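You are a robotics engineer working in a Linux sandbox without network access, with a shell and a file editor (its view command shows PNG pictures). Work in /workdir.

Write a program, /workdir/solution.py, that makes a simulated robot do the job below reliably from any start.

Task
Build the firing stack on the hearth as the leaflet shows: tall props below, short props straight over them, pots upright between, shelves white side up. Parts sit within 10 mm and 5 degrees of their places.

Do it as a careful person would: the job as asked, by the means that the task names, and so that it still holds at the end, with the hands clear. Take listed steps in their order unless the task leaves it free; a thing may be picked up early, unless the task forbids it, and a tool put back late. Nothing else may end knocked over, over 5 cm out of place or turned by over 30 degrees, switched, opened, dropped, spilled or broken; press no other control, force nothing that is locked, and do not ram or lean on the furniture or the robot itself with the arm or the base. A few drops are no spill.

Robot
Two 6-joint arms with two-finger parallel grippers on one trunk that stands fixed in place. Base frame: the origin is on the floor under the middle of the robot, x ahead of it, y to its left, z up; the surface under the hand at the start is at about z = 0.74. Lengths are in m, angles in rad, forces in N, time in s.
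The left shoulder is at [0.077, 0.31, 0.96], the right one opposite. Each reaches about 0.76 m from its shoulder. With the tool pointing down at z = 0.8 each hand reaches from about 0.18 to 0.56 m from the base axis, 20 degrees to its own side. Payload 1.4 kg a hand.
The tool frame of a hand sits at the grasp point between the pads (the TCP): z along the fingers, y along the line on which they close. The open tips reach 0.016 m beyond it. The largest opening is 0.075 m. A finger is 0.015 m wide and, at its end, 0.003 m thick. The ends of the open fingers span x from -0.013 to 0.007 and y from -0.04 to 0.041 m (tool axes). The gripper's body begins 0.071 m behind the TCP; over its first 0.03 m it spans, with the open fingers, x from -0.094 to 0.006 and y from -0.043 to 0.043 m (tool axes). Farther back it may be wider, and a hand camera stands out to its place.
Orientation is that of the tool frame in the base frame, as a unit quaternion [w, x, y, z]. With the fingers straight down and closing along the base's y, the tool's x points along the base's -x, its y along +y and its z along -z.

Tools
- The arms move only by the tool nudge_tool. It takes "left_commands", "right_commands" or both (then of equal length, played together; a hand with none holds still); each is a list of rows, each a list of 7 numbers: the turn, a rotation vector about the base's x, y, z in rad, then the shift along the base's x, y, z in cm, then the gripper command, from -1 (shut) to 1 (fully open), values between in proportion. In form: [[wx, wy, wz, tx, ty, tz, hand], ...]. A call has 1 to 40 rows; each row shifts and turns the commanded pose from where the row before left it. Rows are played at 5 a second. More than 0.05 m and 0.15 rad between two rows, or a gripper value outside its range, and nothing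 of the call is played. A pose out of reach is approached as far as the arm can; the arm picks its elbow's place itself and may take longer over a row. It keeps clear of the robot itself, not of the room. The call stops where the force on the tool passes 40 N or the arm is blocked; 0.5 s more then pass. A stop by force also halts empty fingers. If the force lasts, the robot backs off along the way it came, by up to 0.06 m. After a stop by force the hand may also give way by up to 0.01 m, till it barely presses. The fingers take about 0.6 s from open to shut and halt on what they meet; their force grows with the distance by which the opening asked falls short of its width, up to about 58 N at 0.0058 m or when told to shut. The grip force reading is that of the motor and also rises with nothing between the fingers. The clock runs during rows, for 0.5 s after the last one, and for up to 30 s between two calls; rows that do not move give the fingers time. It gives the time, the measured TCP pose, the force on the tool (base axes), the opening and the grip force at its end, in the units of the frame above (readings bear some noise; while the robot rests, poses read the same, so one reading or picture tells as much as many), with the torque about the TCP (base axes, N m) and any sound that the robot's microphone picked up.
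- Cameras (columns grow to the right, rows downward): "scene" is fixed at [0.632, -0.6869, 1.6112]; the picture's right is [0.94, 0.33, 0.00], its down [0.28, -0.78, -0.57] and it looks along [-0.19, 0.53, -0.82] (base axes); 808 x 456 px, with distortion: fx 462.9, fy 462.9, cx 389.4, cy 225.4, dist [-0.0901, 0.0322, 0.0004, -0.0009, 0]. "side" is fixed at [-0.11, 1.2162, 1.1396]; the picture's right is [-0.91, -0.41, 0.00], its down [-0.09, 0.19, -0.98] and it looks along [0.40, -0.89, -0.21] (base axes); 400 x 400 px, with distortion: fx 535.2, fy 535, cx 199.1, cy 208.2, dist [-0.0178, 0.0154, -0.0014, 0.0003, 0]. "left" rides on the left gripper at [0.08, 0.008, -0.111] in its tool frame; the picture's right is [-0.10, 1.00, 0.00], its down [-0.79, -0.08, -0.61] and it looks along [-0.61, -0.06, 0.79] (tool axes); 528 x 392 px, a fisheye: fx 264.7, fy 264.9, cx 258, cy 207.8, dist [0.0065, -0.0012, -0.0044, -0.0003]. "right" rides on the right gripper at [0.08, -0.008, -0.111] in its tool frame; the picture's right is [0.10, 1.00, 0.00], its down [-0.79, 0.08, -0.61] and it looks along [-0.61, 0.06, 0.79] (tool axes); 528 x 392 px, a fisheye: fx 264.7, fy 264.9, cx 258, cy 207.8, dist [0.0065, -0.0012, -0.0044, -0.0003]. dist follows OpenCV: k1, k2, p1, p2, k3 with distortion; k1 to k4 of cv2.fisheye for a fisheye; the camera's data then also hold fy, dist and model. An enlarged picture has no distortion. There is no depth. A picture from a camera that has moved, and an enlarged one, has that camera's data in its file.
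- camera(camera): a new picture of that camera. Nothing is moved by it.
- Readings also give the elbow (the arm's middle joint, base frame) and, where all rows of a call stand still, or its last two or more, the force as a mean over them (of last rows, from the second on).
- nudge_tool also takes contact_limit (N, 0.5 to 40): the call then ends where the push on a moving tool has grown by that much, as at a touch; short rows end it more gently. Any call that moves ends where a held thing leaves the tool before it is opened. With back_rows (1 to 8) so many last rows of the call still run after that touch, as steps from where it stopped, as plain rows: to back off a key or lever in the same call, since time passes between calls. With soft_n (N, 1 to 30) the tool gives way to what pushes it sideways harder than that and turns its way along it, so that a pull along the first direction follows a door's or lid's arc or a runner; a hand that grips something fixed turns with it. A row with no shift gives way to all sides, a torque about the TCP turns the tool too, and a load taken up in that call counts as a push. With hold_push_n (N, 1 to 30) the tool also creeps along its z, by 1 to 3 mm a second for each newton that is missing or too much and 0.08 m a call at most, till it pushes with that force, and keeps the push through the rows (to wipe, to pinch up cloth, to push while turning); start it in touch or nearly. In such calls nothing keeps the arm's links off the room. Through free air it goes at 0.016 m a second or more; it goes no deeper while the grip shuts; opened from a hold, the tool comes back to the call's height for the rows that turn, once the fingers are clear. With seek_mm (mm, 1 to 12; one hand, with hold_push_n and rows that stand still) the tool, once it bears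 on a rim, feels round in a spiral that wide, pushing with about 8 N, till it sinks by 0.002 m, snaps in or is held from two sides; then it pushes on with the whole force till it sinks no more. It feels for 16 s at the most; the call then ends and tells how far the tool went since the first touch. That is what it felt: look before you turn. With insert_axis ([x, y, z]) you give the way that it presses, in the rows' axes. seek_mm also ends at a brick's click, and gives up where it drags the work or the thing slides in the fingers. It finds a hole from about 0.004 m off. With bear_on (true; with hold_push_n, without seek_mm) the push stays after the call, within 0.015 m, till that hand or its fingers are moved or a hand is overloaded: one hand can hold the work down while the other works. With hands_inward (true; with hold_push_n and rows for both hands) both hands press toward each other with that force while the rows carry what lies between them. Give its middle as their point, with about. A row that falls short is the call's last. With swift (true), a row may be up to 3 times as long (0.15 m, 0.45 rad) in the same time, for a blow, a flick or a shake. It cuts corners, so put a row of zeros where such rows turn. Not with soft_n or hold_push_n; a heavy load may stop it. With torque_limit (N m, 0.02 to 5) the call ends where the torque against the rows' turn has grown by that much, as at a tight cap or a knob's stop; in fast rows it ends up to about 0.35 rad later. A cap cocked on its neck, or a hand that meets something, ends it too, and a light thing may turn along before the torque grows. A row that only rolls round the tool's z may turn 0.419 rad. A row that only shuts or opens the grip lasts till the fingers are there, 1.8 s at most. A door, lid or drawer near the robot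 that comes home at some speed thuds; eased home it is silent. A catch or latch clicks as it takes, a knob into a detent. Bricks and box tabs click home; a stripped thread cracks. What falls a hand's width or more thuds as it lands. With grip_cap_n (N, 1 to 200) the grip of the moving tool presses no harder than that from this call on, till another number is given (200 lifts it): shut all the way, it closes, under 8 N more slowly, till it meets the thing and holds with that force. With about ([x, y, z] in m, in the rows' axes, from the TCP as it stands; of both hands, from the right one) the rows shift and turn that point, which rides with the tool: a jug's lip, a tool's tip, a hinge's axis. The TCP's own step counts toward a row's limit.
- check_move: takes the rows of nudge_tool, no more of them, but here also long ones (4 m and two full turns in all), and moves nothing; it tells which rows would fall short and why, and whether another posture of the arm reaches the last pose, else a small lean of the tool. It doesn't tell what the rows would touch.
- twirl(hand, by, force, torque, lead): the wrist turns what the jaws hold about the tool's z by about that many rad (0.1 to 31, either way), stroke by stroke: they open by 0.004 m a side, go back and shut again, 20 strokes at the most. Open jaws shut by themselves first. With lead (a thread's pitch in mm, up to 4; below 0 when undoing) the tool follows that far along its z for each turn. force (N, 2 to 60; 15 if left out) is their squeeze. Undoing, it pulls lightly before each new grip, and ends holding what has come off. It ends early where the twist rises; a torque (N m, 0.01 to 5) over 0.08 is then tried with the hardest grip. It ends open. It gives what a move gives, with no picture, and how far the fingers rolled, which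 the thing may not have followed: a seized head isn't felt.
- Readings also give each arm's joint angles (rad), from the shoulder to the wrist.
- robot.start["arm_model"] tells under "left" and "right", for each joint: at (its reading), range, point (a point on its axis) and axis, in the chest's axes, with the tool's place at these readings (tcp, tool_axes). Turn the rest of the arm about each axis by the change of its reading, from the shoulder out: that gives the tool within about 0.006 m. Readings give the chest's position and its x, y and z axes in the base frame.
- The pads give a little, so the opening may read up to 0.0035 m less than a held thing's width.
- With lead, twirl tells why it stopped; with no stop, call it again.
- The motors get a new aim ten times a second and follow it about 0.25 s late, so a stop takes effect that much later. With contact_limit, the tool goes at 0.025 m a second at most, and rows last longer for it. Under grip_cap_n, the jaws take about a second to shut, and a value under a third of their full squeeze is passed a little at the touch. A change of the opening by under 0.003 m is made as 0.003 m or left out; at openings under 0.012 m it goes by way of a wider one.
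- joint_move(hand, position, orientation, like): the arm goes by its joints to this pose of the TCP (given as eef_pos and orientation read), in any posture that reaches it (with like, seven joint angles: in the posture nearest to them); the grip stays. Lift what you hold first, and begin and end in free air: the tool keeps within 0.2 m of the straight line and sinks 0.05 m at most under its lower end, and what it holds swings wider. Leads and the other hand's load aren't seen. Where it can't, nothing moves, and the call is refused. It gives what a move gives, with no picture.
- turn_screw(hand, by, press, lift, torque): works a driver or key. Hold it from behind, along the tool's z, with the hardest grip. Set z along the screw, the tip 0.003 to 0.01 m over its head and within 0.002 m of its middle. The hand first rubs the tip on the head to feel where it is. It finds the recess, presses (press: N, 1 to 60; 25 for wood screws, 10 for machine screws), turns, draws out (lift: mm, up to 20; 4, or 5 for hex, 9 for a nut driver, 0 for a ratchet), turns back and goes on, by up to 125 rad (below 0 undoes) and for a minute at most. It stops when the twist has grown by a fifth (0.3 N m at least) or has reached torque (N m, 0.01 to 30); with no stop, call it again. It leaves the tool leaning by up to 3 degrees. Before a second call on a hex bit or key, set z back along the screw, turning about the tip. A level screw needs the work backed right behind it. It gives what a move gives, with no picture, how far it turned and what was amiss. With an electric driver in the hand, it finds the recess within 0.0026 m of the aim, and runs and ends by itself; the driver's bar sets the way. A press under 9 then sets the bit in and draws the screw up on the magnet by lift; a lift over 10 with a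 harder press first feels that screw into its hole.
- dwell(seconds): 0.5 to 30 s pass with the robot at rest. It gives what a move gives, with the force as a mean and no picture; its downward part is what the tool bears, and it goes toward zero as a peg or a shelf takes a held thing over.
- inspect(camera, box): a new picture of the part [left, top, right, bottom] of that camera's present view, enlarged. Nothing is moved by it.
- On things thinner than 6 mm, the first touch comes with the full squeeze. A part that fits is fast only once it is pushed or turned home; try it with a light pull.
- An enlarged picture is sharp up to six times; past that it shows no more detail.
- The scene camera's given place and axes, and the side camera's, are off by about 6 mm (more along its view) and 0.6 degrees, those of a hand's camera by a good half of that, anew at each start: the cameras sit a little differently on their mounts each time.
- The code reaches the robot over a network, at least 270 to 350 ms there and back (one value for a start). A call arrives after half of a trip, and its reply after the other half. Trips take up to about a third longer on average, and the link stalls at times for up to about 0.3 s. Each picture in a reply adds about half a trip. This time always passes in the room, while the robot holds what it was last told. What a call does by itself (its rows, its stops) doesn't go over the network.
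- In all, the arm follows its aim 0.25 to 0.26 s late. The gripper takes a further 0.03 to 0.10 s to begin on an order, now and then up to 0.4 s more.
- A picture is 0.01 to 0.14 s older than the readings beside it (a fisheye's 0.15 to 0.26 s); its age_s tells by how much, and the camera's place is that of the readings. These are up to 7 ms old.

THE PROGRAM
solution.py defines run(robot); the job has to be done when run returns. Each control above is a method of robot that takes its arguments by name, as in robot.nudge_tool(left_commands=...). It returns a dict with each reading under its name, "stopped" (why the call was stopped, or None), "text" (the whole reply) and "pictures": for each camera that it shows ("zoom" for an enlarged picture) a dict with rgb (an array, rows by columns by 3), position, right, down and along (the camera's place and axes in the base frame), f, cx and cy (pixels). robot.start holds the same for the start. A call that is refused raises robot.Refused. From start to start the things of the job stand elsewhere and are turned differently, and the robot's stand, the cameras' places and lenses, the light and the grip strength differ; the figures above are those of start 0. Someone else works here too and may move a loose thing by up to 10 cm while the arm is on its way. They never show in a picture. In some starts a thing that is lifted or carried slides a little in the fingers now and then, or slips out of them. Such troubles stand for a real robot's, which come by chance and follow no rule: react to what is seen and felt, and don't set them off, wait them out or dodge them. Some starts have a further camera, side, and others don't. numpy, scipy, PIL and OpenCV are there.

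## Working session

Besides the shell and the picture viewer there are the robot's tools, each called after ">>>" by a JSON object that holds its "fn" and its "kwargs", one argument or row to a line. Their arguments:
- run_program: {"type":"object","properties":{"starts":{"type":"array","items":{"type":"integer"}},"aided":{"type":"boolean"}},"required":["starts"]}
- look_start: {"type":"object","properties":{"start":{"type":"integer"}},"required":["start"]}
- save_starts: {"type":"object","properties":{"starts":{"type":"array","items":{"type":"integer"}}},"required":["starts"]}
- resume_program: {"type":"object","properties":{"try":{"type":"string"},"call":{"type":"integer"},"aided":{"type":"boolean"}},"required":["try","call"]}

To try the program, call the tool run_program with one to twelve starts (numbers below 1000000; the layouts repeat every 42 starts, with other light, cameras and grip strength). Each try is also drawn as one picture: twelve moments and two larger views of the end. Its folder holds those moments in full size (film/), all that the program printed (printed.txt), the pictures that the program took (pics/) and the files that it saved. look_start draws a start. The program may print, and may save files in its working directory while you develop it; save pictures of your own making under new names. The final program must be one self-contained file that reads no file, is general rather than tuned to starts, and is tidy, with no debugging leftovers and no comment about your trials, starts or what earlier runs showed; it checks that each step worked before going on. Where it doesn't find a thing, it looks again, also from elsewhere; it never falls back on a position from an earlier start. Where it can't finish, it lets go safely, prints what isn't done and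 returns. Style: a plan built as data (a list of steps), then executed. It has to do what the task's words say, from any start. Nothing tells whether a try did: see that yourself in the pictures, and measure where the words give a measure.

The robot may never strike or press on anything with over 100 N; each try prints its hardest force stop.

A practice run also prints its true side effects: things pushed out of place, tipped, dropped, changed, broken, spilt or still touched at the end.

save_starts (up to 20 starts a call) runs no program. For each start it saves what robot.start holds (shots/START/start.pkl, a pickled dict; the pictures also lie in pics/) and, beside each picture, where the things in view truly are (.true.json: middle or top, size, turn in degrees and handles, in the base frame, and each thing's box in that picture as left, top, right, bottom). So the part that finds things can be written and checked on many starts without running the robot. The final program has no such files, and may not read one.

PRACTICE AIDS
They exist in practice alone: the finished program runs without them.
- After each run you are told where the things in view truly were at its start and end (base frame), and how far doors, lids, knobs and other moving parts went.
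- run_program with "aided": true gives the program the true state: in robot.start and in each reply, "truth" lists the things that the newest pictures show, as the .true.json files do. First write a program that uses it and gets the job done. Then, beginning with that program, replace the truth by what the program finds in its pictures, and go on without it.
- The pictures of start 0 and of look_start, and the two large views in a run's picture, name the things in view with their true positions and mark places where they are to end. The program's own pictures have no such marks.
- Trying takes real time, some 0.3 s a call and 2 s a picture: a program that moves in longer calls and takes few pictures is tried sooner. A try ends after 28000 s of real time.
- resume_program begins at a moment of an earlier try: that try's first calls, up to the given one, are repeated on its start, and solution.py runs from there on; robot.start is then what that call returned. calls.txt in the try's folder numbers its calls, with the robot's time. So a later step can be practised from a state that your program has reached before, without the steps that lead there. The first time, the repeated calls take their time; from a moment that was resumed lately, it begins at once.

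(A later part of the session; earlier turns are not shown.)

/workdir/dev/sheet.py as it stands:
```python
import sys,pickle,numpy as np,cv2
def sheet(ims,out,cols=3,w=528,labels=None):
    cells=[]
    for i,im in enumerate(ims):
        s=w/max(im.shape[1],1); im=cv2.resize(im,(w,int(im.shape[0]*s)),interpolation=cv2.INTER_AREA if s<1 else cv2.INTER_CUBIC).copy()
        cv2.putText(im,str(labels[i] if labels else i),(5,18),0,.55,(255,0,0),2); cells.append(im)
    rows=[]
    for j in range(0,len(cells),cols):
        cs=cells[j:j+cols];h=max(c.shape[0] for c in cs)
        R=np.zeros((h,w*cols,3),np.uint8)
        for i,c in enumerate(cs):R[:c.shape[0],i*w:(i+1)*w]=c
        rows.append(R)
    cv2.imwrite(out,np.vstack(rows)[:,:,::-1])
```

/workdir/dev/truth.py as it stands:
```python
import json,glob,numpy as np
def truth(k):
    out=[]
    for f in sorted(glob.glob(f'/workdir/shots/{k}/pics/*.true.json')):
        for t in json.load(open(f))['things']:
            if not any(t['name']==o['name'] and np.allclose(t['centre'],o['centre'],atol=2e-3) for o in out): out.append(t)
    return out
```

```bash
cd /workdir && cat dev/build.sh && for f in src/a_head.py src/b_shapes.py src/b2_parts.py; do echo "#### $f"; cat $f; done
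```

```text
#!/bin/bash
# usage: build.sh [extra files...]  -> solution.py
cd /workdir
cat $(python3 -c "
import glob,os
print(' '.join(sorted(glob.glob('src/*.py'),key=lambda f:os.path.basename(f).replace('_',' '))))") "$@" > solution.py
python3 -m py_compile solution.py && wc -l solution.py
#### src/a_head.py
"""Build the kiln firing stack on the hearth, as the leaflet shows it.

The program keeps a map of the bench, fitted to the edges in its pictures.  Every picture of a hand
camera also tells where that hand truly is, which corrects the arm's model.  Grasps and paths are
searched against the map, and each part is steered onto its place by sight.
Lengths are in metres, angles in radians, and poses are 4 x 4 matrices in the base frame.
"""
import itertools
from dataclasses import dataclass

import cv2
import numpy as np
from scipy.spatial import ConvexHull
from scipy.spatial.transform import Rotation

MM = 1e-3
DEG = np.pi / 180
TABLE = 0.74
UP = np.array([0.0, 0.0, 1.0])
HANDS = ("left", "right")


# ---------------------------------------------------------------------------------------- geometry

def norm(v):
    return np.linalg.norm(v, axis=-1)


def unit(v):
    return v / np.maximum(norm(v), 1e-12)[..., None]


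def wrap(angle):
    return (angle + np.pi) % (2 * np.pi) - np.pi


def turn(vector):
    return Rotation.from_rotvec(vector).as_matrix()


def frame(position=(0, 0, 0), rotation=np.eye(3)):
    """One pose or a stack of poses."""
    position, rotation = np.asarray(position, float), np.asarray(rotation, float)
    pose = np.zeros(np.broadcast_shapes(position.shape[:-1], rotation.shape[:-2]) + (4, 4))
    pose[..., :3, :3], pose[..., :3, 3], pose[..., 3, 3] = rotation, position, 1
    return pose


def upright(position, yaw=0.0):
    return frame(position, turn(np.multiply.outer(yaw, UP)))


def inverse(pose):
    back = np.swapaxes(pose[..., :3, :3], -1, -2)
    return frame(-(back @ pose[..., :3, 3:])[..., 0], back)


def carry(pose, points):
    """Points (n x 3) given in a frame, or in each of a stack of frames, as base points."""
    return np.asarray(points) @ np.swapaxes(pose[..., :3, :3], -1, -2) + pose[..., None, :3, 3]


def nudged(pose, step):
    """The pose shifted by step[:3] and turned about its own origin by step[3:], in base axes."""
    step = np.asarray(step, float)
    return frame(pose[..., :3, 3] + step[..., :3], turn(step[..., 3:]) @ pose[..., :3, :3])


def difference(pose, origin):
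    """The step that takes origin to pose."""
    spin = Rotation.from_matrix(pose[..., :3, :3] @ np.swapaxes(origin[..., :3, :3], -1, -2))
    return np.concatenate([pose[..., :3, 3] - origin[..., :3, 3], spin.as_rotvec()], -1)


def shifted(pose, shift):
    return frame(pose[..., :3, 3] + shift, pose[..., :3, :3])


def yaw_of(pose):
    return np.arctan2(pose[..., 1, 0], pose[..., 0, 0])


def tilt_of(pose):
    return np.arccos(np.clip(pose[..., 2, 2], -1, 1))


def spread(*sigmas):
    return np.diag(np.square(sigmas))
#### src/b_shapes.py


# ------------------------------------------------------------------------------------------ shapes

COLOURS = {
    "table": (125, 125, 121), "hand": (42, 38, 35),
    "prop": (185, 140, 82), "prop top": (230, 192, 145), "prop bore": (120, 80, 42),
    "beaker": (102, 124, 142), "beaker rim": (172, 198, 218), "beaker inside": (78, 98, 116),
    "bowl": (142, 102, 90), "bowl rim": (218, 168, 153), "bowl inside": (168, 122, 110),
    "vase": (116, 136, 100), "vase rim": (145, 165, 125), "vase inside": (50, 60, 36),
    "shelf": (230, 223, 212), "shelf edge": (145, 104, 54),
    "hearth": (230, 211, 178), "hearth edge": (152, 136, 106), "band": (74, 69, 60),
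    "ring": (185, 140, 82), "ring top": (220, 172, 115), "spot": (231, 225, 218),
    "pat": (118, 66, 38), "pat top": (172, 104, 68),
    "yellow cone": (160, 142, 66), "white cone": (172, 166, 154), "pink cone": (172, 128, 132),
}
COLOUR_INDEX = {name: i for i, name in enumerate(COLOURS)}
LOG_COLOURS = np.log(np.array(list(COLOURS.values()), float))


class Lathe:
    """A solid of revolution.  The profile lists (radius, height, colour up to the next point) in mm."""

    def __init__(self, profile, at=(0, 0, 0)):
        self.at = np.array(at, float)
        self.r, self.z = np.array([p[:2] for p in profile], float).T * MM
        self.colours = np.array([COLOUR_INDEX[p[2]] for p in profile[:-1]])

    def hit(self, origin, rays):
        """Distance and colour of the first surface along each ray."""
        o = origin - self.at
        r0, z0, rise, run = self.r[:-1], self.z[:-1], np.diff(self.z), np.diff(self.r)
        dx, dy, dz = rays.T[:, :, None]
        flat = rise == 0
        slope = run / np.where(flat, 1, rise)
        a, b = r0 + slope * (o[2] - z0), slope * dz
        qa, qb, qc = dx * dx + dy * dy - b * b, o[0] * dx + o[1] * dy - a * b, o[:2] @ o[:2] - a * a
        with np.errstate(invalid="ignore", divide="ignore"):
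            root = np.sqrt(qb * qb - qa * qc)
            t = np.where(flat, (z0 - o[2]) / dz, np.stack([-qb - root, -qb + root]) / qa)
            part = np.where(flat, (np.hypot(o[0] + t * dx, o[1] + t * dy) - r0) / run, (o[2] + t * dz - z0) / rise)
            t = np.where((t > 0) & (part >= 0) & (part <= 1), t, np.inf).min(0)
        return t.min(1), self.colours[t.argmin(1)]

    def edges(self, eye, spacing):
        """Points and tangents of the circles and of the outline as seen from the eye."""
        eye = eye - self.at
        points, tangents = [], []
        for r, z in zip(self.r, self.z):
            if r > 0:
                a = np.linspace(0, 2 * np.pi, int(np.clip(2 * np.pi * r / spacing, 12, 160)), endpoint=False)
                points.append(np.c_[r * np.cos(a), r * np.sin(a), 0 * a + z])
                tangents.append(np.c_[-np.sin(a), np.cos(a), 0 * a])
        for r, z, run, rise in zip(self.r, self.z, np.diff(self.r), np.diff(self.z)):
            cosine = (r + run / rise * (eye[2] - z)) / (norm(eye[:2]) + 1e-9) if rise > 0 else 1
            if abs(cosine) < 1:
                count = int(np.clip(rise / spacing, 1, 30))
                part = (np.arange(count) + 0.5) / count
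                for a in np.arctan2(eye[1], eye[0]) + np.array([-1, 1]) * np.arccos(cosine):
                    line = np.array([run * np.cos(a), run * np.sin(a), rise])
                    points.append([r * np.cos(a), r * np.sin(a), z] + np.outer(part, line))
                    tangents.append(np.tile(unit(line), (count, 1)))
        return np.vstack(points) + self.at, np.vstack(tangents)


class Block:
    """A convex solid, given by its corners in mm."""

    def __init__(self, corners, colour, top=None):
        self.corners = np.array(corners, float) * MM
        hull = ConvexHull(self.corners)
        self.normals, self.offsets = hull.equations[:, :3], hull.equations[:, 3]
        self.colours = np.where(self.normals[:, 2] > 0.9, COLOUR_INDEX[top or colour], COLOUR_INDEX[colour])
        self.lines = [self.corners[np.delete(hull.simplices[i], k)]
                      for i, others in enumerate(hull.neighbors) for k, j in enumerate(others)
                      if i < j and self.normals[i] @ self.normals[j] < 0.9999]

    def hit(self, origin, rays):
        rate = rays @ self.normals.T
        t = -(self.normals @ origin + self.offsets) / np.where(rate == 0, 1e-12, rate)
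        entries = np.where(rate < 0, t, -np.inf)
        enter, leave = entries.max(1), np.where(rate >= 0, t, np.inf).min(1)
        return np.where((enter < leave) & (enter > 0), enter, np.inf), self.colours[entries.argmax(1)]

    def edges(self, eye, spacing):
        points, tangents = [], []
        for a, b in self.lines:
            count = int(np.clip(norm(b - a) / spacing, 1, 30))
            points.append(a + np.outer((np.arange(count) + 0.5) / count, b - a))
            tangents.append(np.tile(unit(b - a), (count, 1)))
        return np.vstack(points), np.vstack(tangents)


def polar(radius, angle, height=0.0):
    return np.array([radius * np.cos(angle), radius * np.sin(angle), height])
#### src/b2_parts.py


@dataclass
class Shape:
    parts: list
    radius: float
    height: float

    @property
    def bound(self):
        return np.hypot(self.radius, self.height / 2) + MM


def pot(name, outside, wall):
    """A turned pot from the (radius, height) points of its outside."""
    (foot, _), (lip, height) = outside[0], outside[-1]
    profile = [(0, 0, name)] + [(r, z, name) for r, z in outside[:-1]] + [(lip, height, name + " rim")]
    profile += [(r - wall, max(z, wall), name + " inside") for r, z in outside[::-1]] + [(0, wall)]
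    return Shape([Lathe(profile)], max(r for r, _ in outside) * MM, height * MM)


def tube(radius, bore, height, side, top, inside):
    profile = [(bore, 0, side), (radius, 0, side), (radius, height, top), (bore, height, inside), (bore, 0)]
    return Shape([Lathe(profile)], radius * MM, height * MM)


def box(xs, ys, zs):
    return list(itertools.product(xs, ys, zs))


def finger_blocks(side, opening):
    """One finger in the tool frame, as a chain of blocks between sections (z, least x, thickness)."""
    sections = [(16, -4, 3), (-8, -27, 8), (-24, -43, 13), (-42, -62, 21), (-58, -94, 24)]
    inner = opening / 2 / MM
    return [Block([(x, side * (inner + y), z) for z, least, thick in pair for x in (least, 7) for y in (0, thick)],
                  "hand") for pair in zip(sections, sections[1:])]


def hand_shape(opening):
    body = Block(box((-96, 8), (-62, 62), (-92, -56)), "hand")
    return Shape(finger_blocks(-1, opening) + finger_blocks(1, opening) + [body], 0.16, 0.0)


HEARTH_HEIGHT = 40 * MM
CIRCLE = 54 * MM                        # rings, white spots and all that stands over them lie on this circle


def hearth_shape():
    """The x axis points to the ring at the back."""
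    slab = Lathe([(108, 0, "hearth edge"), (108, 6, "band"), (108, 26, "hearth edge"), (108, 37, "hearth"),
                  (106, 40, "hearth"), (0, 40)])
    ring = [(19, 0, "ring"), (18, 5, "ring top"), (15, 5, "ring"), (13.3, 0)]
    rings = [Lathe(ring, polar(CIRCLE, a * DEG, HEARTH_HEIGHT)) for a in (0, 120, 240)]
    spots = [Lathe([(22, 0.2, "spot"), (0, 0.2)], polar(CIRCLE, a * DEG, HEARTH_HEIGHT)) for a in (60, 180, 300)]
    return Shape([slab] + rings + spots, 108 * MM, 45 * MM)


def cone_pack_shape():
    """The x axis runs along the clay pat, from the yellow cone to the pink one."""
    pat = Block([(x * (22 - a), y * (10 - b), z) for x in (-1, 1) for y in (-1, 1)
                 for a, b in ((0.3, 2), (2, 0.3)) for z in (0.5, 11.3)], "pat", "pat top")
    cones = [Block([polar(r, a * DEG, z) + (x, 0, 0) for r, z in ((5, 11), (0.8, 50)) for a in (0, 120, 240)], colour)
             for x, colour in ((-13, "yellow cone"), (0, "white cone"), (13, "pink cone"))]
    return Shape([pat] + cones, 24 * MM, 50 * MM)


SHAPES = {
    "hearth": hearth_shape(),
    "tall prop": tube(12.45, 4.8, 75, "prop", "prop top", "prop bore"),
    "short prop": tube(12.45, 4.8, 45, "prop", "prop top", "prop bore"),
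    "shelf": tube(81.7, 27, 10, "shelf edge", "shelf", "shelf edge"),
    "beaker": pot("beaker", [(16.7, 0), (20, 5.2), (22.5, 60)], 3.1),
    "bowl": pot("bowl", [(15, 0), (21.8, 12.2), (24, 32)], 2.8),
    "vase": pot("vase", [(16.3, 0), (23.2, 16.7), (22, 33.6), (12.3, 51.6), (13, 62)], 3.1),
    "cone pack": cone_pack_shape(),
    "hand": hand_shape(0.075),
}
```

```bash
cd /workdir && for f in src/c_see.py src/d_arm.py dev/lib.py; do echo "#### $f"; cat $f; done
```

```text
#### src/c_see.py


# ------------------------------------------------------------------------------------------ seeing

class Thing:
    """Something on the map: its kind, the pose of the middle of its foot, and that pose's covariance."""

    def __init__(self, kind, pose, cov=None):
        self.kind, self.pose, self.cov = kind, pose, cov
        self.shape = SHAPES[kind]

    @property
    def position(self):
        return self.pose[:3, 3]

    @property
    def middle(self):
        return carry(self.pose, [[0, 0, self.shape.height / 2]])[0]


class View:
    """A picture with its lens, the believed pose of its camera, and what rides along with that camera."""

    def __init__(self, picture):
        self.image = cv2.GaussianBlur(np.asarray(picture["rgb"], np.float32), (0, 0), 0.6)
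        self.size = np.array(self.image.shape[1::-1])
        axes = np.column_stack([picture[key] for key in ("right", "down", "along")])
        self.given = frame(picture["position"], Rotation.from_matrix(axes).as_matrix())
        self.pose, self.cov, self.riders = self.given, None, []
        self.focal = np.array([picture["f"], picture.get("fy", picture["f"])], float)
        self.centre = np.array([picture["cx"], picture["cy"]], float)
        self.model, self.dist = picture.get("model"), picture.get("dist")

    def project(self, points, pose=None):
        """Pixels of base points; far outside the picture for points behind the camera."""
        x, y, z = np.moveaxis(carry(inverse(self.pose if pose is None else pose), points), -1, 0)
        r, k = np.hypot(x, y) + 1e-12, self.dist
        angle = np.arctan2(r, z)
        if self.model == "fisheye":
            a2 = angle * angle
            scale = angle * (1 + a2 * (k[0] + a2 * (k[1] + a2 * (k[2] + a2 * k[3])))) / r
            u, v = x * scale, y * scale
        else:
            u, v = x / np.maximum(z, 1e-6), y / np.maximum(z, 1e-6)
            if k is not None:
                r2 = u * u + v * v
                scale = 1 + r2 * (k[0] + r2 * (k[1] + r2 * k[4]))
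                u, v = (u * scale + 2 * k[2] * u * v + k[3] * (r2 + 2 * u * u),
                        v * scale + 2 * k[3] * u * v + k[2] * (r2 + 2 * v * v))
        return np.where((angle < LENS_FIELD)[..., None], np.stack([u, v], -1) * self.focal + self.centre, -1e3)

    def shows(self, pixels, margin=3):
        return np.all((pixels > margin) & (pixels < self.size - 1 - margin), -1)


LENS_FIELD = 1.03
SHADE_BLIND = np.eye(3) - 0.7 / 3       # counts a change of hue for more than a change of brightness


def sample(image, pixels):
    """Bilinear values of an image at an array (n x m x 2) of pixels."""
    pixels = np.asarray(pixels, np.float32)
    return np.concatenate([cv2.remap(image, pixels[i:i + 30000], None, cv2.INTER_LINEAR,
                                     borderMode=cv2.BORDER_REPLICATE) for i in range(0, len(pixels), 30000)])


def cast(things, eye, rays):
    """Distance, colour and owner (index into things, or -1) of what each ray meets first."""
    depth = np.full(len(rays), np.inf)
    colour, owner = np.zeros(len(rays), int), np.full(len(rays), -1)
    for index, thing in enumerate(things):
        to = thing.middle - eye
        near = np.flatnonzero(to @ to - np.maximum(rays @ to, 0) ** 2 < thing.shape.bound ** 2)
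        if len(near):
            origin, local = carry(inverse(thing.pose), [eye])[0], rays[near] @ thing.pose[:3, :3]
            for part in thing.shape.parts:
                t, c = part.hit(origin, local)
                first = t < depth[near]
                depth[near[first]], colour[near[first]], owner[near[first]] = t[first], c[first], index
    return depth, colour, owner


class Outline:
    """The edges that the wanted things should show in a view, with the change of colour across each."""

    def __init__(self, view, things, wanted, spacing=4.0):
        scene = list(things) + [rider for rider in view.riders if rider not in things]
        eye = view.pose[:3, 3]
        points, tangents, owners = [np.zeros((0, 3))], [np.zeros((0, 3))], [np.zeros(0, int)]
        for thing in wanted:
            step = spacing * norm(thing.middle - eye) / view.focal[0]
            for part in thing.shape.parts:
                p, t = part.edges(carry(inverse(thing.pose), [eye])[0], step)
                points.append(carry(thing.pose, p))
                tangents.append(t @ thing.pose[:3, :3].T)
                owners.append(np.full(len(p), scene.index(thing)))
        points, tangents, owners = (np.concatenate(a) for a in (points, tangents, owners))
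        keep = view.shows(view.project(points))
        points, tangents, owners = points[keep], tangents[keep], owners[keep]

        rays, distance = unit(points - eye), norm(points - eye)
        across = unit(np.cross(rays, tangents)) / view.focal[0]
        (d0, c0, o0), (d1, c1, o1) = (cast(scene, eye, unit(rays + s * across)) for s in (-0.03, 0.03))
        keep = (c0 != c1) & (np.abs(np.minimum(d0, d1) - distance) < 4 * MM) & ((o0 == owners) | (o1 == owners))
        points, tangents, owners, rays, across, c0, c1 = (
            a[keep] for a in (points, tangents, owners, rays, across, c0, c1))
        wide0, wide1 = (cast(scene, eye, unit(rays + s * across))[1] for s in (-1.7, 1.7))
        contrast = (LOG_COLOURS[wide1] - LOG_COLOURS[wide0]) @ SHADE_BLIND

        pixels = view.project(points)
        along = unit(view.project(points + 1e-5 * tangents) - pixels)
        normals = np.c_[-along[:, 1], along[:, 0]]
        normals *= np.sign(np.sum(normals * (view.project(points + 0.1 * across) - pixels), 1))[:, None]
        keep = norm(contrast) > 0.09
        self.points, self.pixels, self.normals = points[keep], pixels[keep], normals[keep]
        self.contrast, self.clean = contrast[keep], ((wide0 == c0) & (wide1 == c1))[keep]
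        self.owners = np.array([wanted.index(thing) if thing in wanted else -1 for thing in scene])[owners[keep]]

    def likeness(self, change):
        """How well changes of colour (n x m x 3) agree with the expected ones; about 1 for a good match."""
        size = norm(self.contrast)[:, None]
        agreed = np.sum(change * unit(self.contrast)[:, None], -1)
        return (agreed - 0.5 * np.sqrt(np.maximum(np.sum(change ** 2, -1) - agreed ** 2, 0))) / size

    def search(self, view, reach):
        """Offset (pixels, along the normal) of the best edge within reach of each point; nan if none."""
        offsets = np.arange(-reach - 1.5, reach + 1.51, 0.5)
        strip = sample(view.image, self.pixels[:, None] + offsets[:, None] * self.normals[:, None])
        change = (strip[:, 4:] - strip[:, :-4]) / (strip.mean(1, keepdims=True) + 8) @ SHADE_BLIND
        score, offsets = self.likeness(change), offsets[2:-2]
        before, here, after = score[:, :-2], score[:, 1:-1], score[:, 2:]
        peaks = (here >= before) & (here > after) & (here > 0.15)
        merit = np.where(peaks, np.minimum(here, 0.7) * np.exp(-0.5 * (offsets[1:-1] / reach) ** 2), 0)
        rows, best = np.arange(len(score)), merit.argmax(1)
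        a, b, c = before[rows, best], here[rows, best], after[rows, best]
        fine = 0.25 * (a - c) / np.minimum(a - 2 * b + c, -1e-9)
        return np.where(merit[rows, best] > 0, offsets[1:-1][best] + fine, np.nan)

    def match(self, view, pixels, width):
        """Mean agreement of the picture with the outline laid at each of several sets (m x n x 2) of pixels."""
        logs = np.log(cv2.GaussianBlur(view.image, (0, 0), 0.5 * width) + 8) @ SHADE_BLIND.astype(np.float32)
        pixels, side = np.swapaxes(pixels, 0, 1), width * self.normals[:, None]
        score = np.clip(self.likeness(sample(logs, pixels + side) - sample(logs, pixels - side)), -0.3, 0.8)
        return np.mean(score * view.shows(pixels), 0)


def fit(views, things, wanted, reaches):
    """Move the cameras and the wanted things, within their covariances, till their edges lie on the pictures'.

    Returns for each view and thing the count of expected edge points and of those that were found, and
    the covariance of each camera and thing after the fit.
    """
    bodies = list(views) + list(wanted)
    priors = [body.pose for body in bodies]
    stiffness = [np.linalg.inv(body.cov + 1e-14 * np.eye(6)) for body in bodies]
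    for reach in reaches:
        rows, misses, sigmas, tallies = [], [], [], []
        for v, view in enumerate(views):
            seen = [t for t in wanted if t in view.riders or not any(t in other.riders for other in views)]
            outline = Outline(view, things, seen)
            if not len(outline.points):
                continue
            miss = outline.search(view, reach)
            slope = np.stack([np.sum((view.project(outline.points + 1e-5 * axis) - outline.pixels)
                                     * outline.normals, 1) / 1e-5 for axis in np.eye(3)], 1)
            row, sigma = np.zeros((len(miss), 6 * len(bodies))), np.where(outline.clean, 0.5, 1.2)
            for k, thing in enumerate(seen):
                own, at = outline.owners == k, 6 * bodies.index(thing)
                row[own, at:at + 6] = np.c_[slope[own], np.cross(outline.points[own] - thing.position, slope[own])]
                if thing not in view.riders:
                    lever = outline.points[own] - view.pose[:3, 3]
                    row[own, 6 * v:6 * v + 6] = -np.c_[slope[own], np.cross(lever, slope[own])]
                sigma[own] *= np.sqrt(1 + own.sum() / 40)
                tallies.append((view, thing, sum(map(len, misses)) + np.flatnonzero(own)))
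            rows.append(row), misses.append(miss), sigmas.append(sigma)
        rows, misses = np.vstack(rows + [np.zeros((0, 6 * len(bodies)))]), np.concatenate(misses + [[]])
        sigmas, found = np.concatenate(sigmas + [[]]), np.isfinite(misses)
        misses = np.where(found, misses, 0)
        normal, pull = np.zeros((6 * len(bodies),) * 2), np.zeros(6 * len(bodies))
        for i, body in enumerate(bodies):
            normal[6 * i:6 * i + 6, 6 * i:6 * i + 6] = stiffness[i]
            pull[6 * i:6 * i + 6] = stiffness[i] @ difference(priors[i], body.pose)
        step = np.zeros(len(pull))
        for scale in np.geomspace(reach, max(0.2 * reach, 0.6), 5):
            weight = found / (1 + ((misses - rows @ step) / scale) ** 2) ** 2 / sigmas ** 2
            information = normal + rows.T @ (weight[:, None] * rows)
            step = np.linalg.solve(information, pull + rows.T @ (weight * misses))
        for i, body in reversed(list(enumerate(bodies))):
            moved = nudged(body.pose, step[6 * i:6 * i + 6])
            if body in views:
                ride = moved @ inverse(body.pose)
                for rider in body.riders:
                    rider.pose = ride @ rider.pose
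                    if rider in wanted:
                        priors[bodies.index(rider)] = ride @ priors[bodies.index(rider)]
            body.pose = moved
    good = found & (np.abs(misses - rows @ step) < 1.3)
    support = {(view, thing): (len(own), int(good[own].sum())) for view, thing, own in tallies}
    cov = np.linalg.inv(information)
    return support, {body: cov[6 * i:6 * i + 6, 6 * i:6 * i + 6] for i, body in enumerate(bodies)}


def align(view, things, wanted, pivot, span, step):
    """Turn the camera about the pivot, by up to span about each axis, to where the outline matches best."""
    outline = Outline(view, things, wanted, spacing=7.0)
    if not len(outline.points):
        return
    ticks = np.arange(-round(span / step), round(span / step) + 1) * step
    spins = np.array([s for s in itertools.product(ticks, repeat=3) if norm(np.array(s)) < 1.15 * span])
    rides = frame(pivot, turn(spins)) @ frame(-pivot)
    width = max(1.5, 0.55 * step * view.focal[0])
    score = outline.match(view, view.project(outline.points, rides @ view.pose), width)
    ride = rides[score.argmax()]
    for body in [view] + view.riders:
        body.pose = ride @ body.pose
#### src/d_arm.py


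# -------------------------------------------------------------------------------------- kinematics
# Joints are kept in one form for both arms: heading, shoulder, elbow, wrist pitch, wrist yaw, roll.

UPPER_ARM, FOREARM, FOREARM_BEND, WRIST, SHOULDER_OFFSET = 0.264, 0.2523, 0.2402, 0.074, 0.02
TOOL_OFFSET = np.array([0.044, 0.0, 0.1663])
TOOL_DOWN = np.diag([-1.0, 1.0, -1.0])
JOINT_LOW = np.array([-2.0, -1.536, 0.24, -1.536, -1.536, -2.059])
JOINT_HIGH = np.array([2.0, 2.059, 3.054, 1.536, 1.536, 2.059])


def side_of(hand):
    return 1 if hand == "left" else -1


def shoulder_of(hand):
    return np.array([0.06, 0.3 * side_of(hand), 0.96])


def joints_from(reading, hand):
    q, side = reading[hand + "_joint angles"], side_of(hand)
    return np.array([-side * q[0], q[1], q[3], q[4], side * (q[5] - np.pi / 2), side * q[6]])


def tool_axes(yaw, pitch, roll=0.0):
    """The tool pointing down, then leant forward by pitch and headed to yaw; the camera trails it."""
    angles = np.stack(np.broadcast_arrays(yaw, -np.asarray(pitch), roll), -1)
    return Rotation.from_euler("ZYX", angles.reshape(-1, 3)).as_matrix().reshape(angles.shape + (3,)) @ TOOL_DOWN


def forward(hand, joints):
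    """The tool's pose, and the places of shoulder, elbow, wrist pitch joint and wrist centre."""
    heading, shoulder, elbow, pitch, yaw, roll = np.moveaxis(np.asarray(joints), -1, 0)
    out = np.stack([np.cos(heading), np.sin(heading), 0 * heading], -1)
    places = [shoulder_of(hand) + SHOULDER_OFFSET * out]
    for length, angle in ((UPPER_ARM, shoulder), (FOREARM, shoulder + elbow - FOREARM_BEND),
                          (WRIST, shoulder + elbow + pitch)):
        places.append(places[-1] + length * (np.sin(angle)[..., None] * out + np.cos(angle)[..., None] * UP))
    axes = tool_axes(heading, np.pi - shoulder - elbow - pitch, yaw) @ upright(0 * out, -roll)[..., :3, :3]
    return frame(places[-1] + axes @ TOOL_OFFSET, axes), np.stack(places, -2)


def solve(hand, pose):
    """Joints for a tool pose, and the room (rad) left to the nearest limit: below 0 where it is out of reach."""
    axes = pose[..., :3, :3]
    centre = pose[..., :3, 3] - axes @ TOOL_OFFSET - shoulder_of(hand)
    heading = np.arctan2(centre[..., 1], centre[..., 0])
    local = upright(0 * centre, -heading)[..., :3, :3] @ axes
    lean = np.arctan2(local[..., 0, 2], local[..., 2, 2]) % (2 * np.pi)
    yaw = np.arcsin(np.clip(local[..., 1, 2], -1, 1))
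    roll = np.arctan2(-local[..., 1, 0], local[..., 1, 1])
    out = norm(centre[..., :2]) - SHOULDER_OFFSET - WRIST * np.sin(lean)
    up = centre[..., 2] - WRIST * np.cos(lean)
    cosine = (out ** 2 + up ** 2 - UPPER_ARM ** 2 - FOREARM ** 2) / (2 * UPPER_ARM * FOREARM)
    bend = np.arccos(np.clip(cosine, -1, 1))
    shoulder = np.arctan2(out, up) - np.arctan2(FOREARM * np.sin(bend), UPPER_ARM + FOREARM * np.cos(bend))
    elbow = bend + FOREARM_BEND
    joints = np.stack([heading, shoulder, elbow, lean - shoulder - elbow, yaw, roll], -1)
    room = np.minimum(joints - JOINT_LOW, JOINT_HIGH - joints).min(-1)
    return joints, np.minimum(room, np.where(cosine < 1, 0.4 * bend, 5 * (1 - cosine)))
#### dev/lib.py
import sys,os,glob,pickle,json,time
sys.path.insert(0,'/workdir/dev')
from truth import truth
from sheet import sheet
for _f in sorted(glob.glob('/workdir/src/*.py'),key=lambda f:os.path.basename(f).replace('_',' ')):
    exec(compile(open(_f).read(),_f,'exec'),globals())
np.set_printoptions(precision=4,suppress=True,linewidth=170)
KIND={'tall kiln prop':'tall prop','short kiln prop':'short prop','raw blue beaker':'beaker','raw pink bowl':'bowl','kiln shelf':'shelf','raw green vase':'vase','cone pack':'cone pack'}
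def true_things(T,s=0.0004):
    return [Thing(KIND[t['name']],upright([*t['centre'][:2],t['foot_top_z'][0]],t['yaw']*DEG),spread(s,s,1e-5,1e-5,1e-5,0.01)) for t in T]
def add_hand(view,hand,opening=0.075):
    sgn=1 if hand=='left' else -1
    R=np.array([[-0.0975*sgn,0.9952,0],[0,0,0],[-0.609,-0.06*sgn,0.7908]]);R[1]=np.cross(R[2],R[0])
    M=frame([0.08,0.008*sgn,-0.111],Rotation.from_matrix(R.T).as_matrix())
    t=Thing('hand',view.pose@inverse(M));t.shape=hand_shape(opening);view.riders.append(t);return t
def overlay(view,things,wanted=None,scale=2,reach=2):
    im=cv2.resize(np.clip(view.image,0,255).astype(np.uint8),None,fx=scale,fy=scale,interpolation=cv2.INTER_CUBIC)
    o=Outline(view,things,wanted if wanted is not None else things)
    if len(o.points):
        m=o.search(view,reach)
        for p,e in zip(o.pixels,m):
            cv2.circle(im,tuple(np.round(((p+.5)*scale-.5)*16).astype(int)),14,(0,255,0) if abs(e)<1.3 else (255,0,0),-1,cv2.LINE_AA,4)
    return im
def start(k): return pickle.load(open(f'/workdir/shots/{k}/start.pkl','rb'))
```

```bash
cd /workdir && for f in dev/t4.py dev/t6.py dev/e3.py; do echo "#### $f"; cat $f; done; ls runs; ls start0 start0/pics
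```

```text
#### dev/t4.py
from lib import *
from scipy.optimize import least_squares
out=pickle.load(open('armdata.pkl','rb'))
def mount(h):
    s=side_of(h);R=np.array([[-0.0975*s,0.9952,0],[0,0,0],[-0.609,-0.06*s,0.7908]]);R[1]=np.cross(R[2],R[0]);return frame([0.08,0.008*s,-0.111],Rotation.from_matrix(R.T).as_matrix())
def torques(h,J):
    def U(J):
        p,pl=forward(h,J);return 0.6*pl[:,1,2]+0.9*pl[:,2,2]+0.4*pl[:,3,2]+0.7*carry(p,[[-.044,0,-.09]])[:,0,2]
    return np.stack([-(U(J+1e-5*e)-U(J))/1e-5*9.81 for e in np.eye(6)],1)
for (k,h),D in out.items():
    J=np.array([d[0] for d in D]);C=np.array([d[1] for d in D]);M=mount(h);tau=torques(h,J)
    G=np.array([d[3] for d in D]);T0=forward(h,J)[0];M=inverse(T0[0])@G[0]
    e=difference(C@inverse(M),T0);print(k,h,'raw mean',(e.mean(0)*[1e3,1e3,1e3,57,57,57]).round(1),'sd',(e.std(0)*[1e3,1e3,1e3,57,57,57]).round(2))
    dirn=np.sign(np.diff(J,axis=0,prepend=J[:1]))
    W=np.array([np.linalg.cholesky(np.linalg.inv(d[2]+spread(*[3e-4]*3,*[1e-3]*3))).T for d in D])
    for name,use in (('off+tool',[1,1,0,0,0]),('+grav',[1,1,1,0,0]),('+grav+base',[1,1,1,1,0]),('+lash',[1,1,1,1,1])):
        def pred(x):
            x=x.reshape(5,6)*np.array(use)[:,None]
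            T=forward(h,J+x[0]+x[2]*tau+x[4]*dirn)[0]
            return frame(x[3,:3],turn(x[3,3:]))@T@frame(x[1,:3],turn(x[1,3:]))@M
        sg=np.r_[[.05]*6,[.01]*3,[.05]*3,[.02]*6,[.01]*3,[.02]*3,[.01]*6]
        r=least_squares(lambda x:np.r_[(W@difference(C,pred(x))[:,:,None]).ravel(),x/sg],np.zeros(30),loss='soft_l1')
        e=difference(C@inverse(M),pred(r.x)@inverse(M));x=r.x.reshape(5,6)
        print('   ',name,round(r.cost),'res',(np.median(abs(e),0)*1.48*[1e3,1e3,1e3,57,57,57]).round(2), *(['\n       off',(x[0]/DEG).round(2),'tool',(x[1]*[1e3,1e3,1e3,57,57,57]).round(1),'grav',(x[2]/DEG).round(2),'lash',(x[4]/DEG).round(2)] if name in('+lash',) else []))
#### dev/t6.py
from lib import *
import lib
def shape(P,opening=.0752):
    sec=[(P['z0'],P['x0'],P['t0'],P['e0'],P['g0']),(10,P['x1'],P['t1'],P['e1'],P['g1']),(-8,P['x2'],P['t2'],7,P['g2']),(-24,P['x3'],P['t3'],7,P['g3']),(-42,P['x4'],P['t4'],7,P['g4']),(-58,-94,24,7,P['g4'])]
    inner=opening/2/MM
    return Shape([Block([(x,s*(inner+y),z) for z,l,t,e,g in pr for x,y in((l,g),(l,t*.5+g),(e,g),(e,t))],'hand') for s in(-1,1) for pr in zip(sec,sec[1:])],.16,0)
P=dict(z0=16,x0=-4,t0=3,e0=6,g0=0,x1=-10,t1=4,e1=7,g1=0,x2=-27,t2=8,g2=0,x3=-43,t3=13,g3=0,x4=-62,t4=21,g4=0);keys=list(P);P0=dict(P)
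V=[]
for k in range(0,40):
    s=start(k)
    for h in HANDS:
        v=View(s['pictures'][h]);t=add_hand(v,h);t.shape=shape(P);t.cov=spread(*[.005]*3,*[.006]*3);v.cov=spread(*[1e-6]*6);t.p0=t.pose
        fit([v],[],[t],[10,8,5,3]);V.append((v,t))
for it in range(5):
    S=shape(P);Sk=[shape({**P,k:P[k]+1e-6}) for k in keys];A=np.diag([1/(.7 if k[0] in 'gze' else 3)**2 for k in keys]);b=A@[P0[k]-P[k] for k in keys];st=[]
    for v,t in V[:50]:
        t.shape=S;o=Outline(v,[],[t],5);m=o.search(v,3);J=np.zeros((len(m),len(keys)))
        for j,s in enumerate(Sk):
            t.shape=s;o2=Outline(v,[],[t],5)
            if len(o2.pixels)==len(m):J[:,j]=np.clip(np.sum((o2.pixels-o.pixels)*o.normals,1)/1e-6,-9,9)
        t.shape=S
        g=np.stack([np.sum((v.project(o.points+1e-5*e)-o.pixels)*o.normals,1)/1e-5 for e in np.eye(3)],1);B=np.c_[g,np.cross(o.points-t.position,g)]
        ok=np.isfinite(m)&(carry(inverse(t.pose),o.points)[:,2]>-.042);m=np.nan_to_num(m);w=ok/(1+m**2)/4
        K=np.linalg.inv(t.cov);D=K+B.T@(w[:,None]*B);C=J.T@(w[:,None]*B);r=B.T@(w*m)+K@difference(t.p0,t.pose)
        A+=J.T@(w[:,None]*J)-C@np.linalg.solve(D,C.T);b+=J.T@(w*m)-C@np.linalg.solve(D,r);st.append((t,D,C,r,np.median(abs(m[ok])),ok.mean()))
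    x=np.linalg.solve(A,b)
    for t,D,C,r,*_ in st:t.pose=nudged(t.pose,np.linalg.solve(D,r-C.T@x))
    for k,e in zip(keys,x):P[k]+=e
    print(np.mean([s[4:] for s in st],0),{k:round(float(v),1) for k,v in P.items()})
E=np.array([difference(inverse(t.p0)@t.pose,np.eye(4)) for v,t in V[:50]])*[1e3,1e3,1e3,57,57,57]
for i in(0,1):print(E[i::2].mean(0),E[i::2].std(0))
print(E[[0,1,18,19,20,21]].round(1))
sheet([overlay(v,[],[t])[280:680,100:950] for v,t in V[:2]],'../pics/a.png',cols=2,w=800)
#### dev/e3.py

import pickle
def qpose(r,h):
    q=r[h+'_orientation'];return frame(r[h+'_eef_pos'],Rotation.from_quat([*q[1:],q[0]]).as_matrix())
def run(robot):
    log=[];cmd={h:qpose(robot.start,h) for h in HANDS};rng=np.random.default_rng(1)
    def go(h,T,g=1.):
        d=difference(T,cmd[h]);n=int(max(1,np.ceil(norm(d[:3])/.03),np.ceil(norm(d[3:])/.12)))
        r=robot.nudge_tool(**{h+'_commands':[[*map(float,d[3:]/n),*map(float,d[:3]/n*100),g]]*n+[[0,0,0,0,0,0,g]]*2});cmd[h]=T;return r
    park={h:frame([.25,.48*side_of(h),1.0],tool_axes(.3*side_of(h),.2)) for h in HANDS}
    for h in HANDS: go(h,park[h])
    for h in HANDS:
        n=0
        while n<30:
            p=np.array([rng.uniform(.3,.58),side_of(h)*rng.uniform(-.08,.45),rng.uniform(.88,1.0)]);d=p-shoulder_of(h)
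            T=frame(p,tool_axes(np.arctan2(d[1],d[0])+rng.uniform(-1,1),rng.uniform(-.1,.85),rng.uniform(-.15,.15)))
            if n%5 in(3,4): T=nudged(cmd[h],rng.normal(size=6)*[.006,.006,.006,.02,.02,.02])
            path=nudged(cmd[h],np.linspace(0,1,12)[:,None]*difference(T,cmd[h]))
            cam=carry(T,[[.08,0,-.111]])[0];look=T[:3,:3]@[-.61,0,.79]
            if solve(h,path)[1].min()<.08 or cam[0]<.22 or abs((cam+.25*look)[1])>.42: continue
            r=go(h,T);log.append((h,T,r,robot.camera(camera=h)['pictures'][h]));n+=1
        go(h,park[h])
    if robot.start['left_eef_pos'][1]>.45 and robot.start['right_eef_pos'][2]<1.025:
        for h,p,yaw in(('right',[.56,-.02,.89],0),('left',[.56,.15,.89],0)):
            go(h,frame([.45,p[1],1.0],tool_axes(0,.6)));r=go(h,frame(p,tool_axes(0,.72)))
            log.append(('leaf',robot.camera(camera=h)['pictures'][h]))
            for x in(170,240,310):
                log.append(('leaf',robot.inspect(camera=h,box=[x-65,60,x+65,190])['pictures']['zoom']))
            go(h,frame([.45,p[1],1.0],tool_axes(0,.6)));go(h,park[h])
    pickle.dump(log,open('log.pkl','wb'))
003_start0
004_start0
005_start0
006_start0
007_start0
008_start0
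008_start10
008_start9
start0:
pics

start0/pics:
000_left.json
000_left.png
000_right.json
000_right.png
000_scene.json
000_scene.png
000_side.json
000_side.png
```

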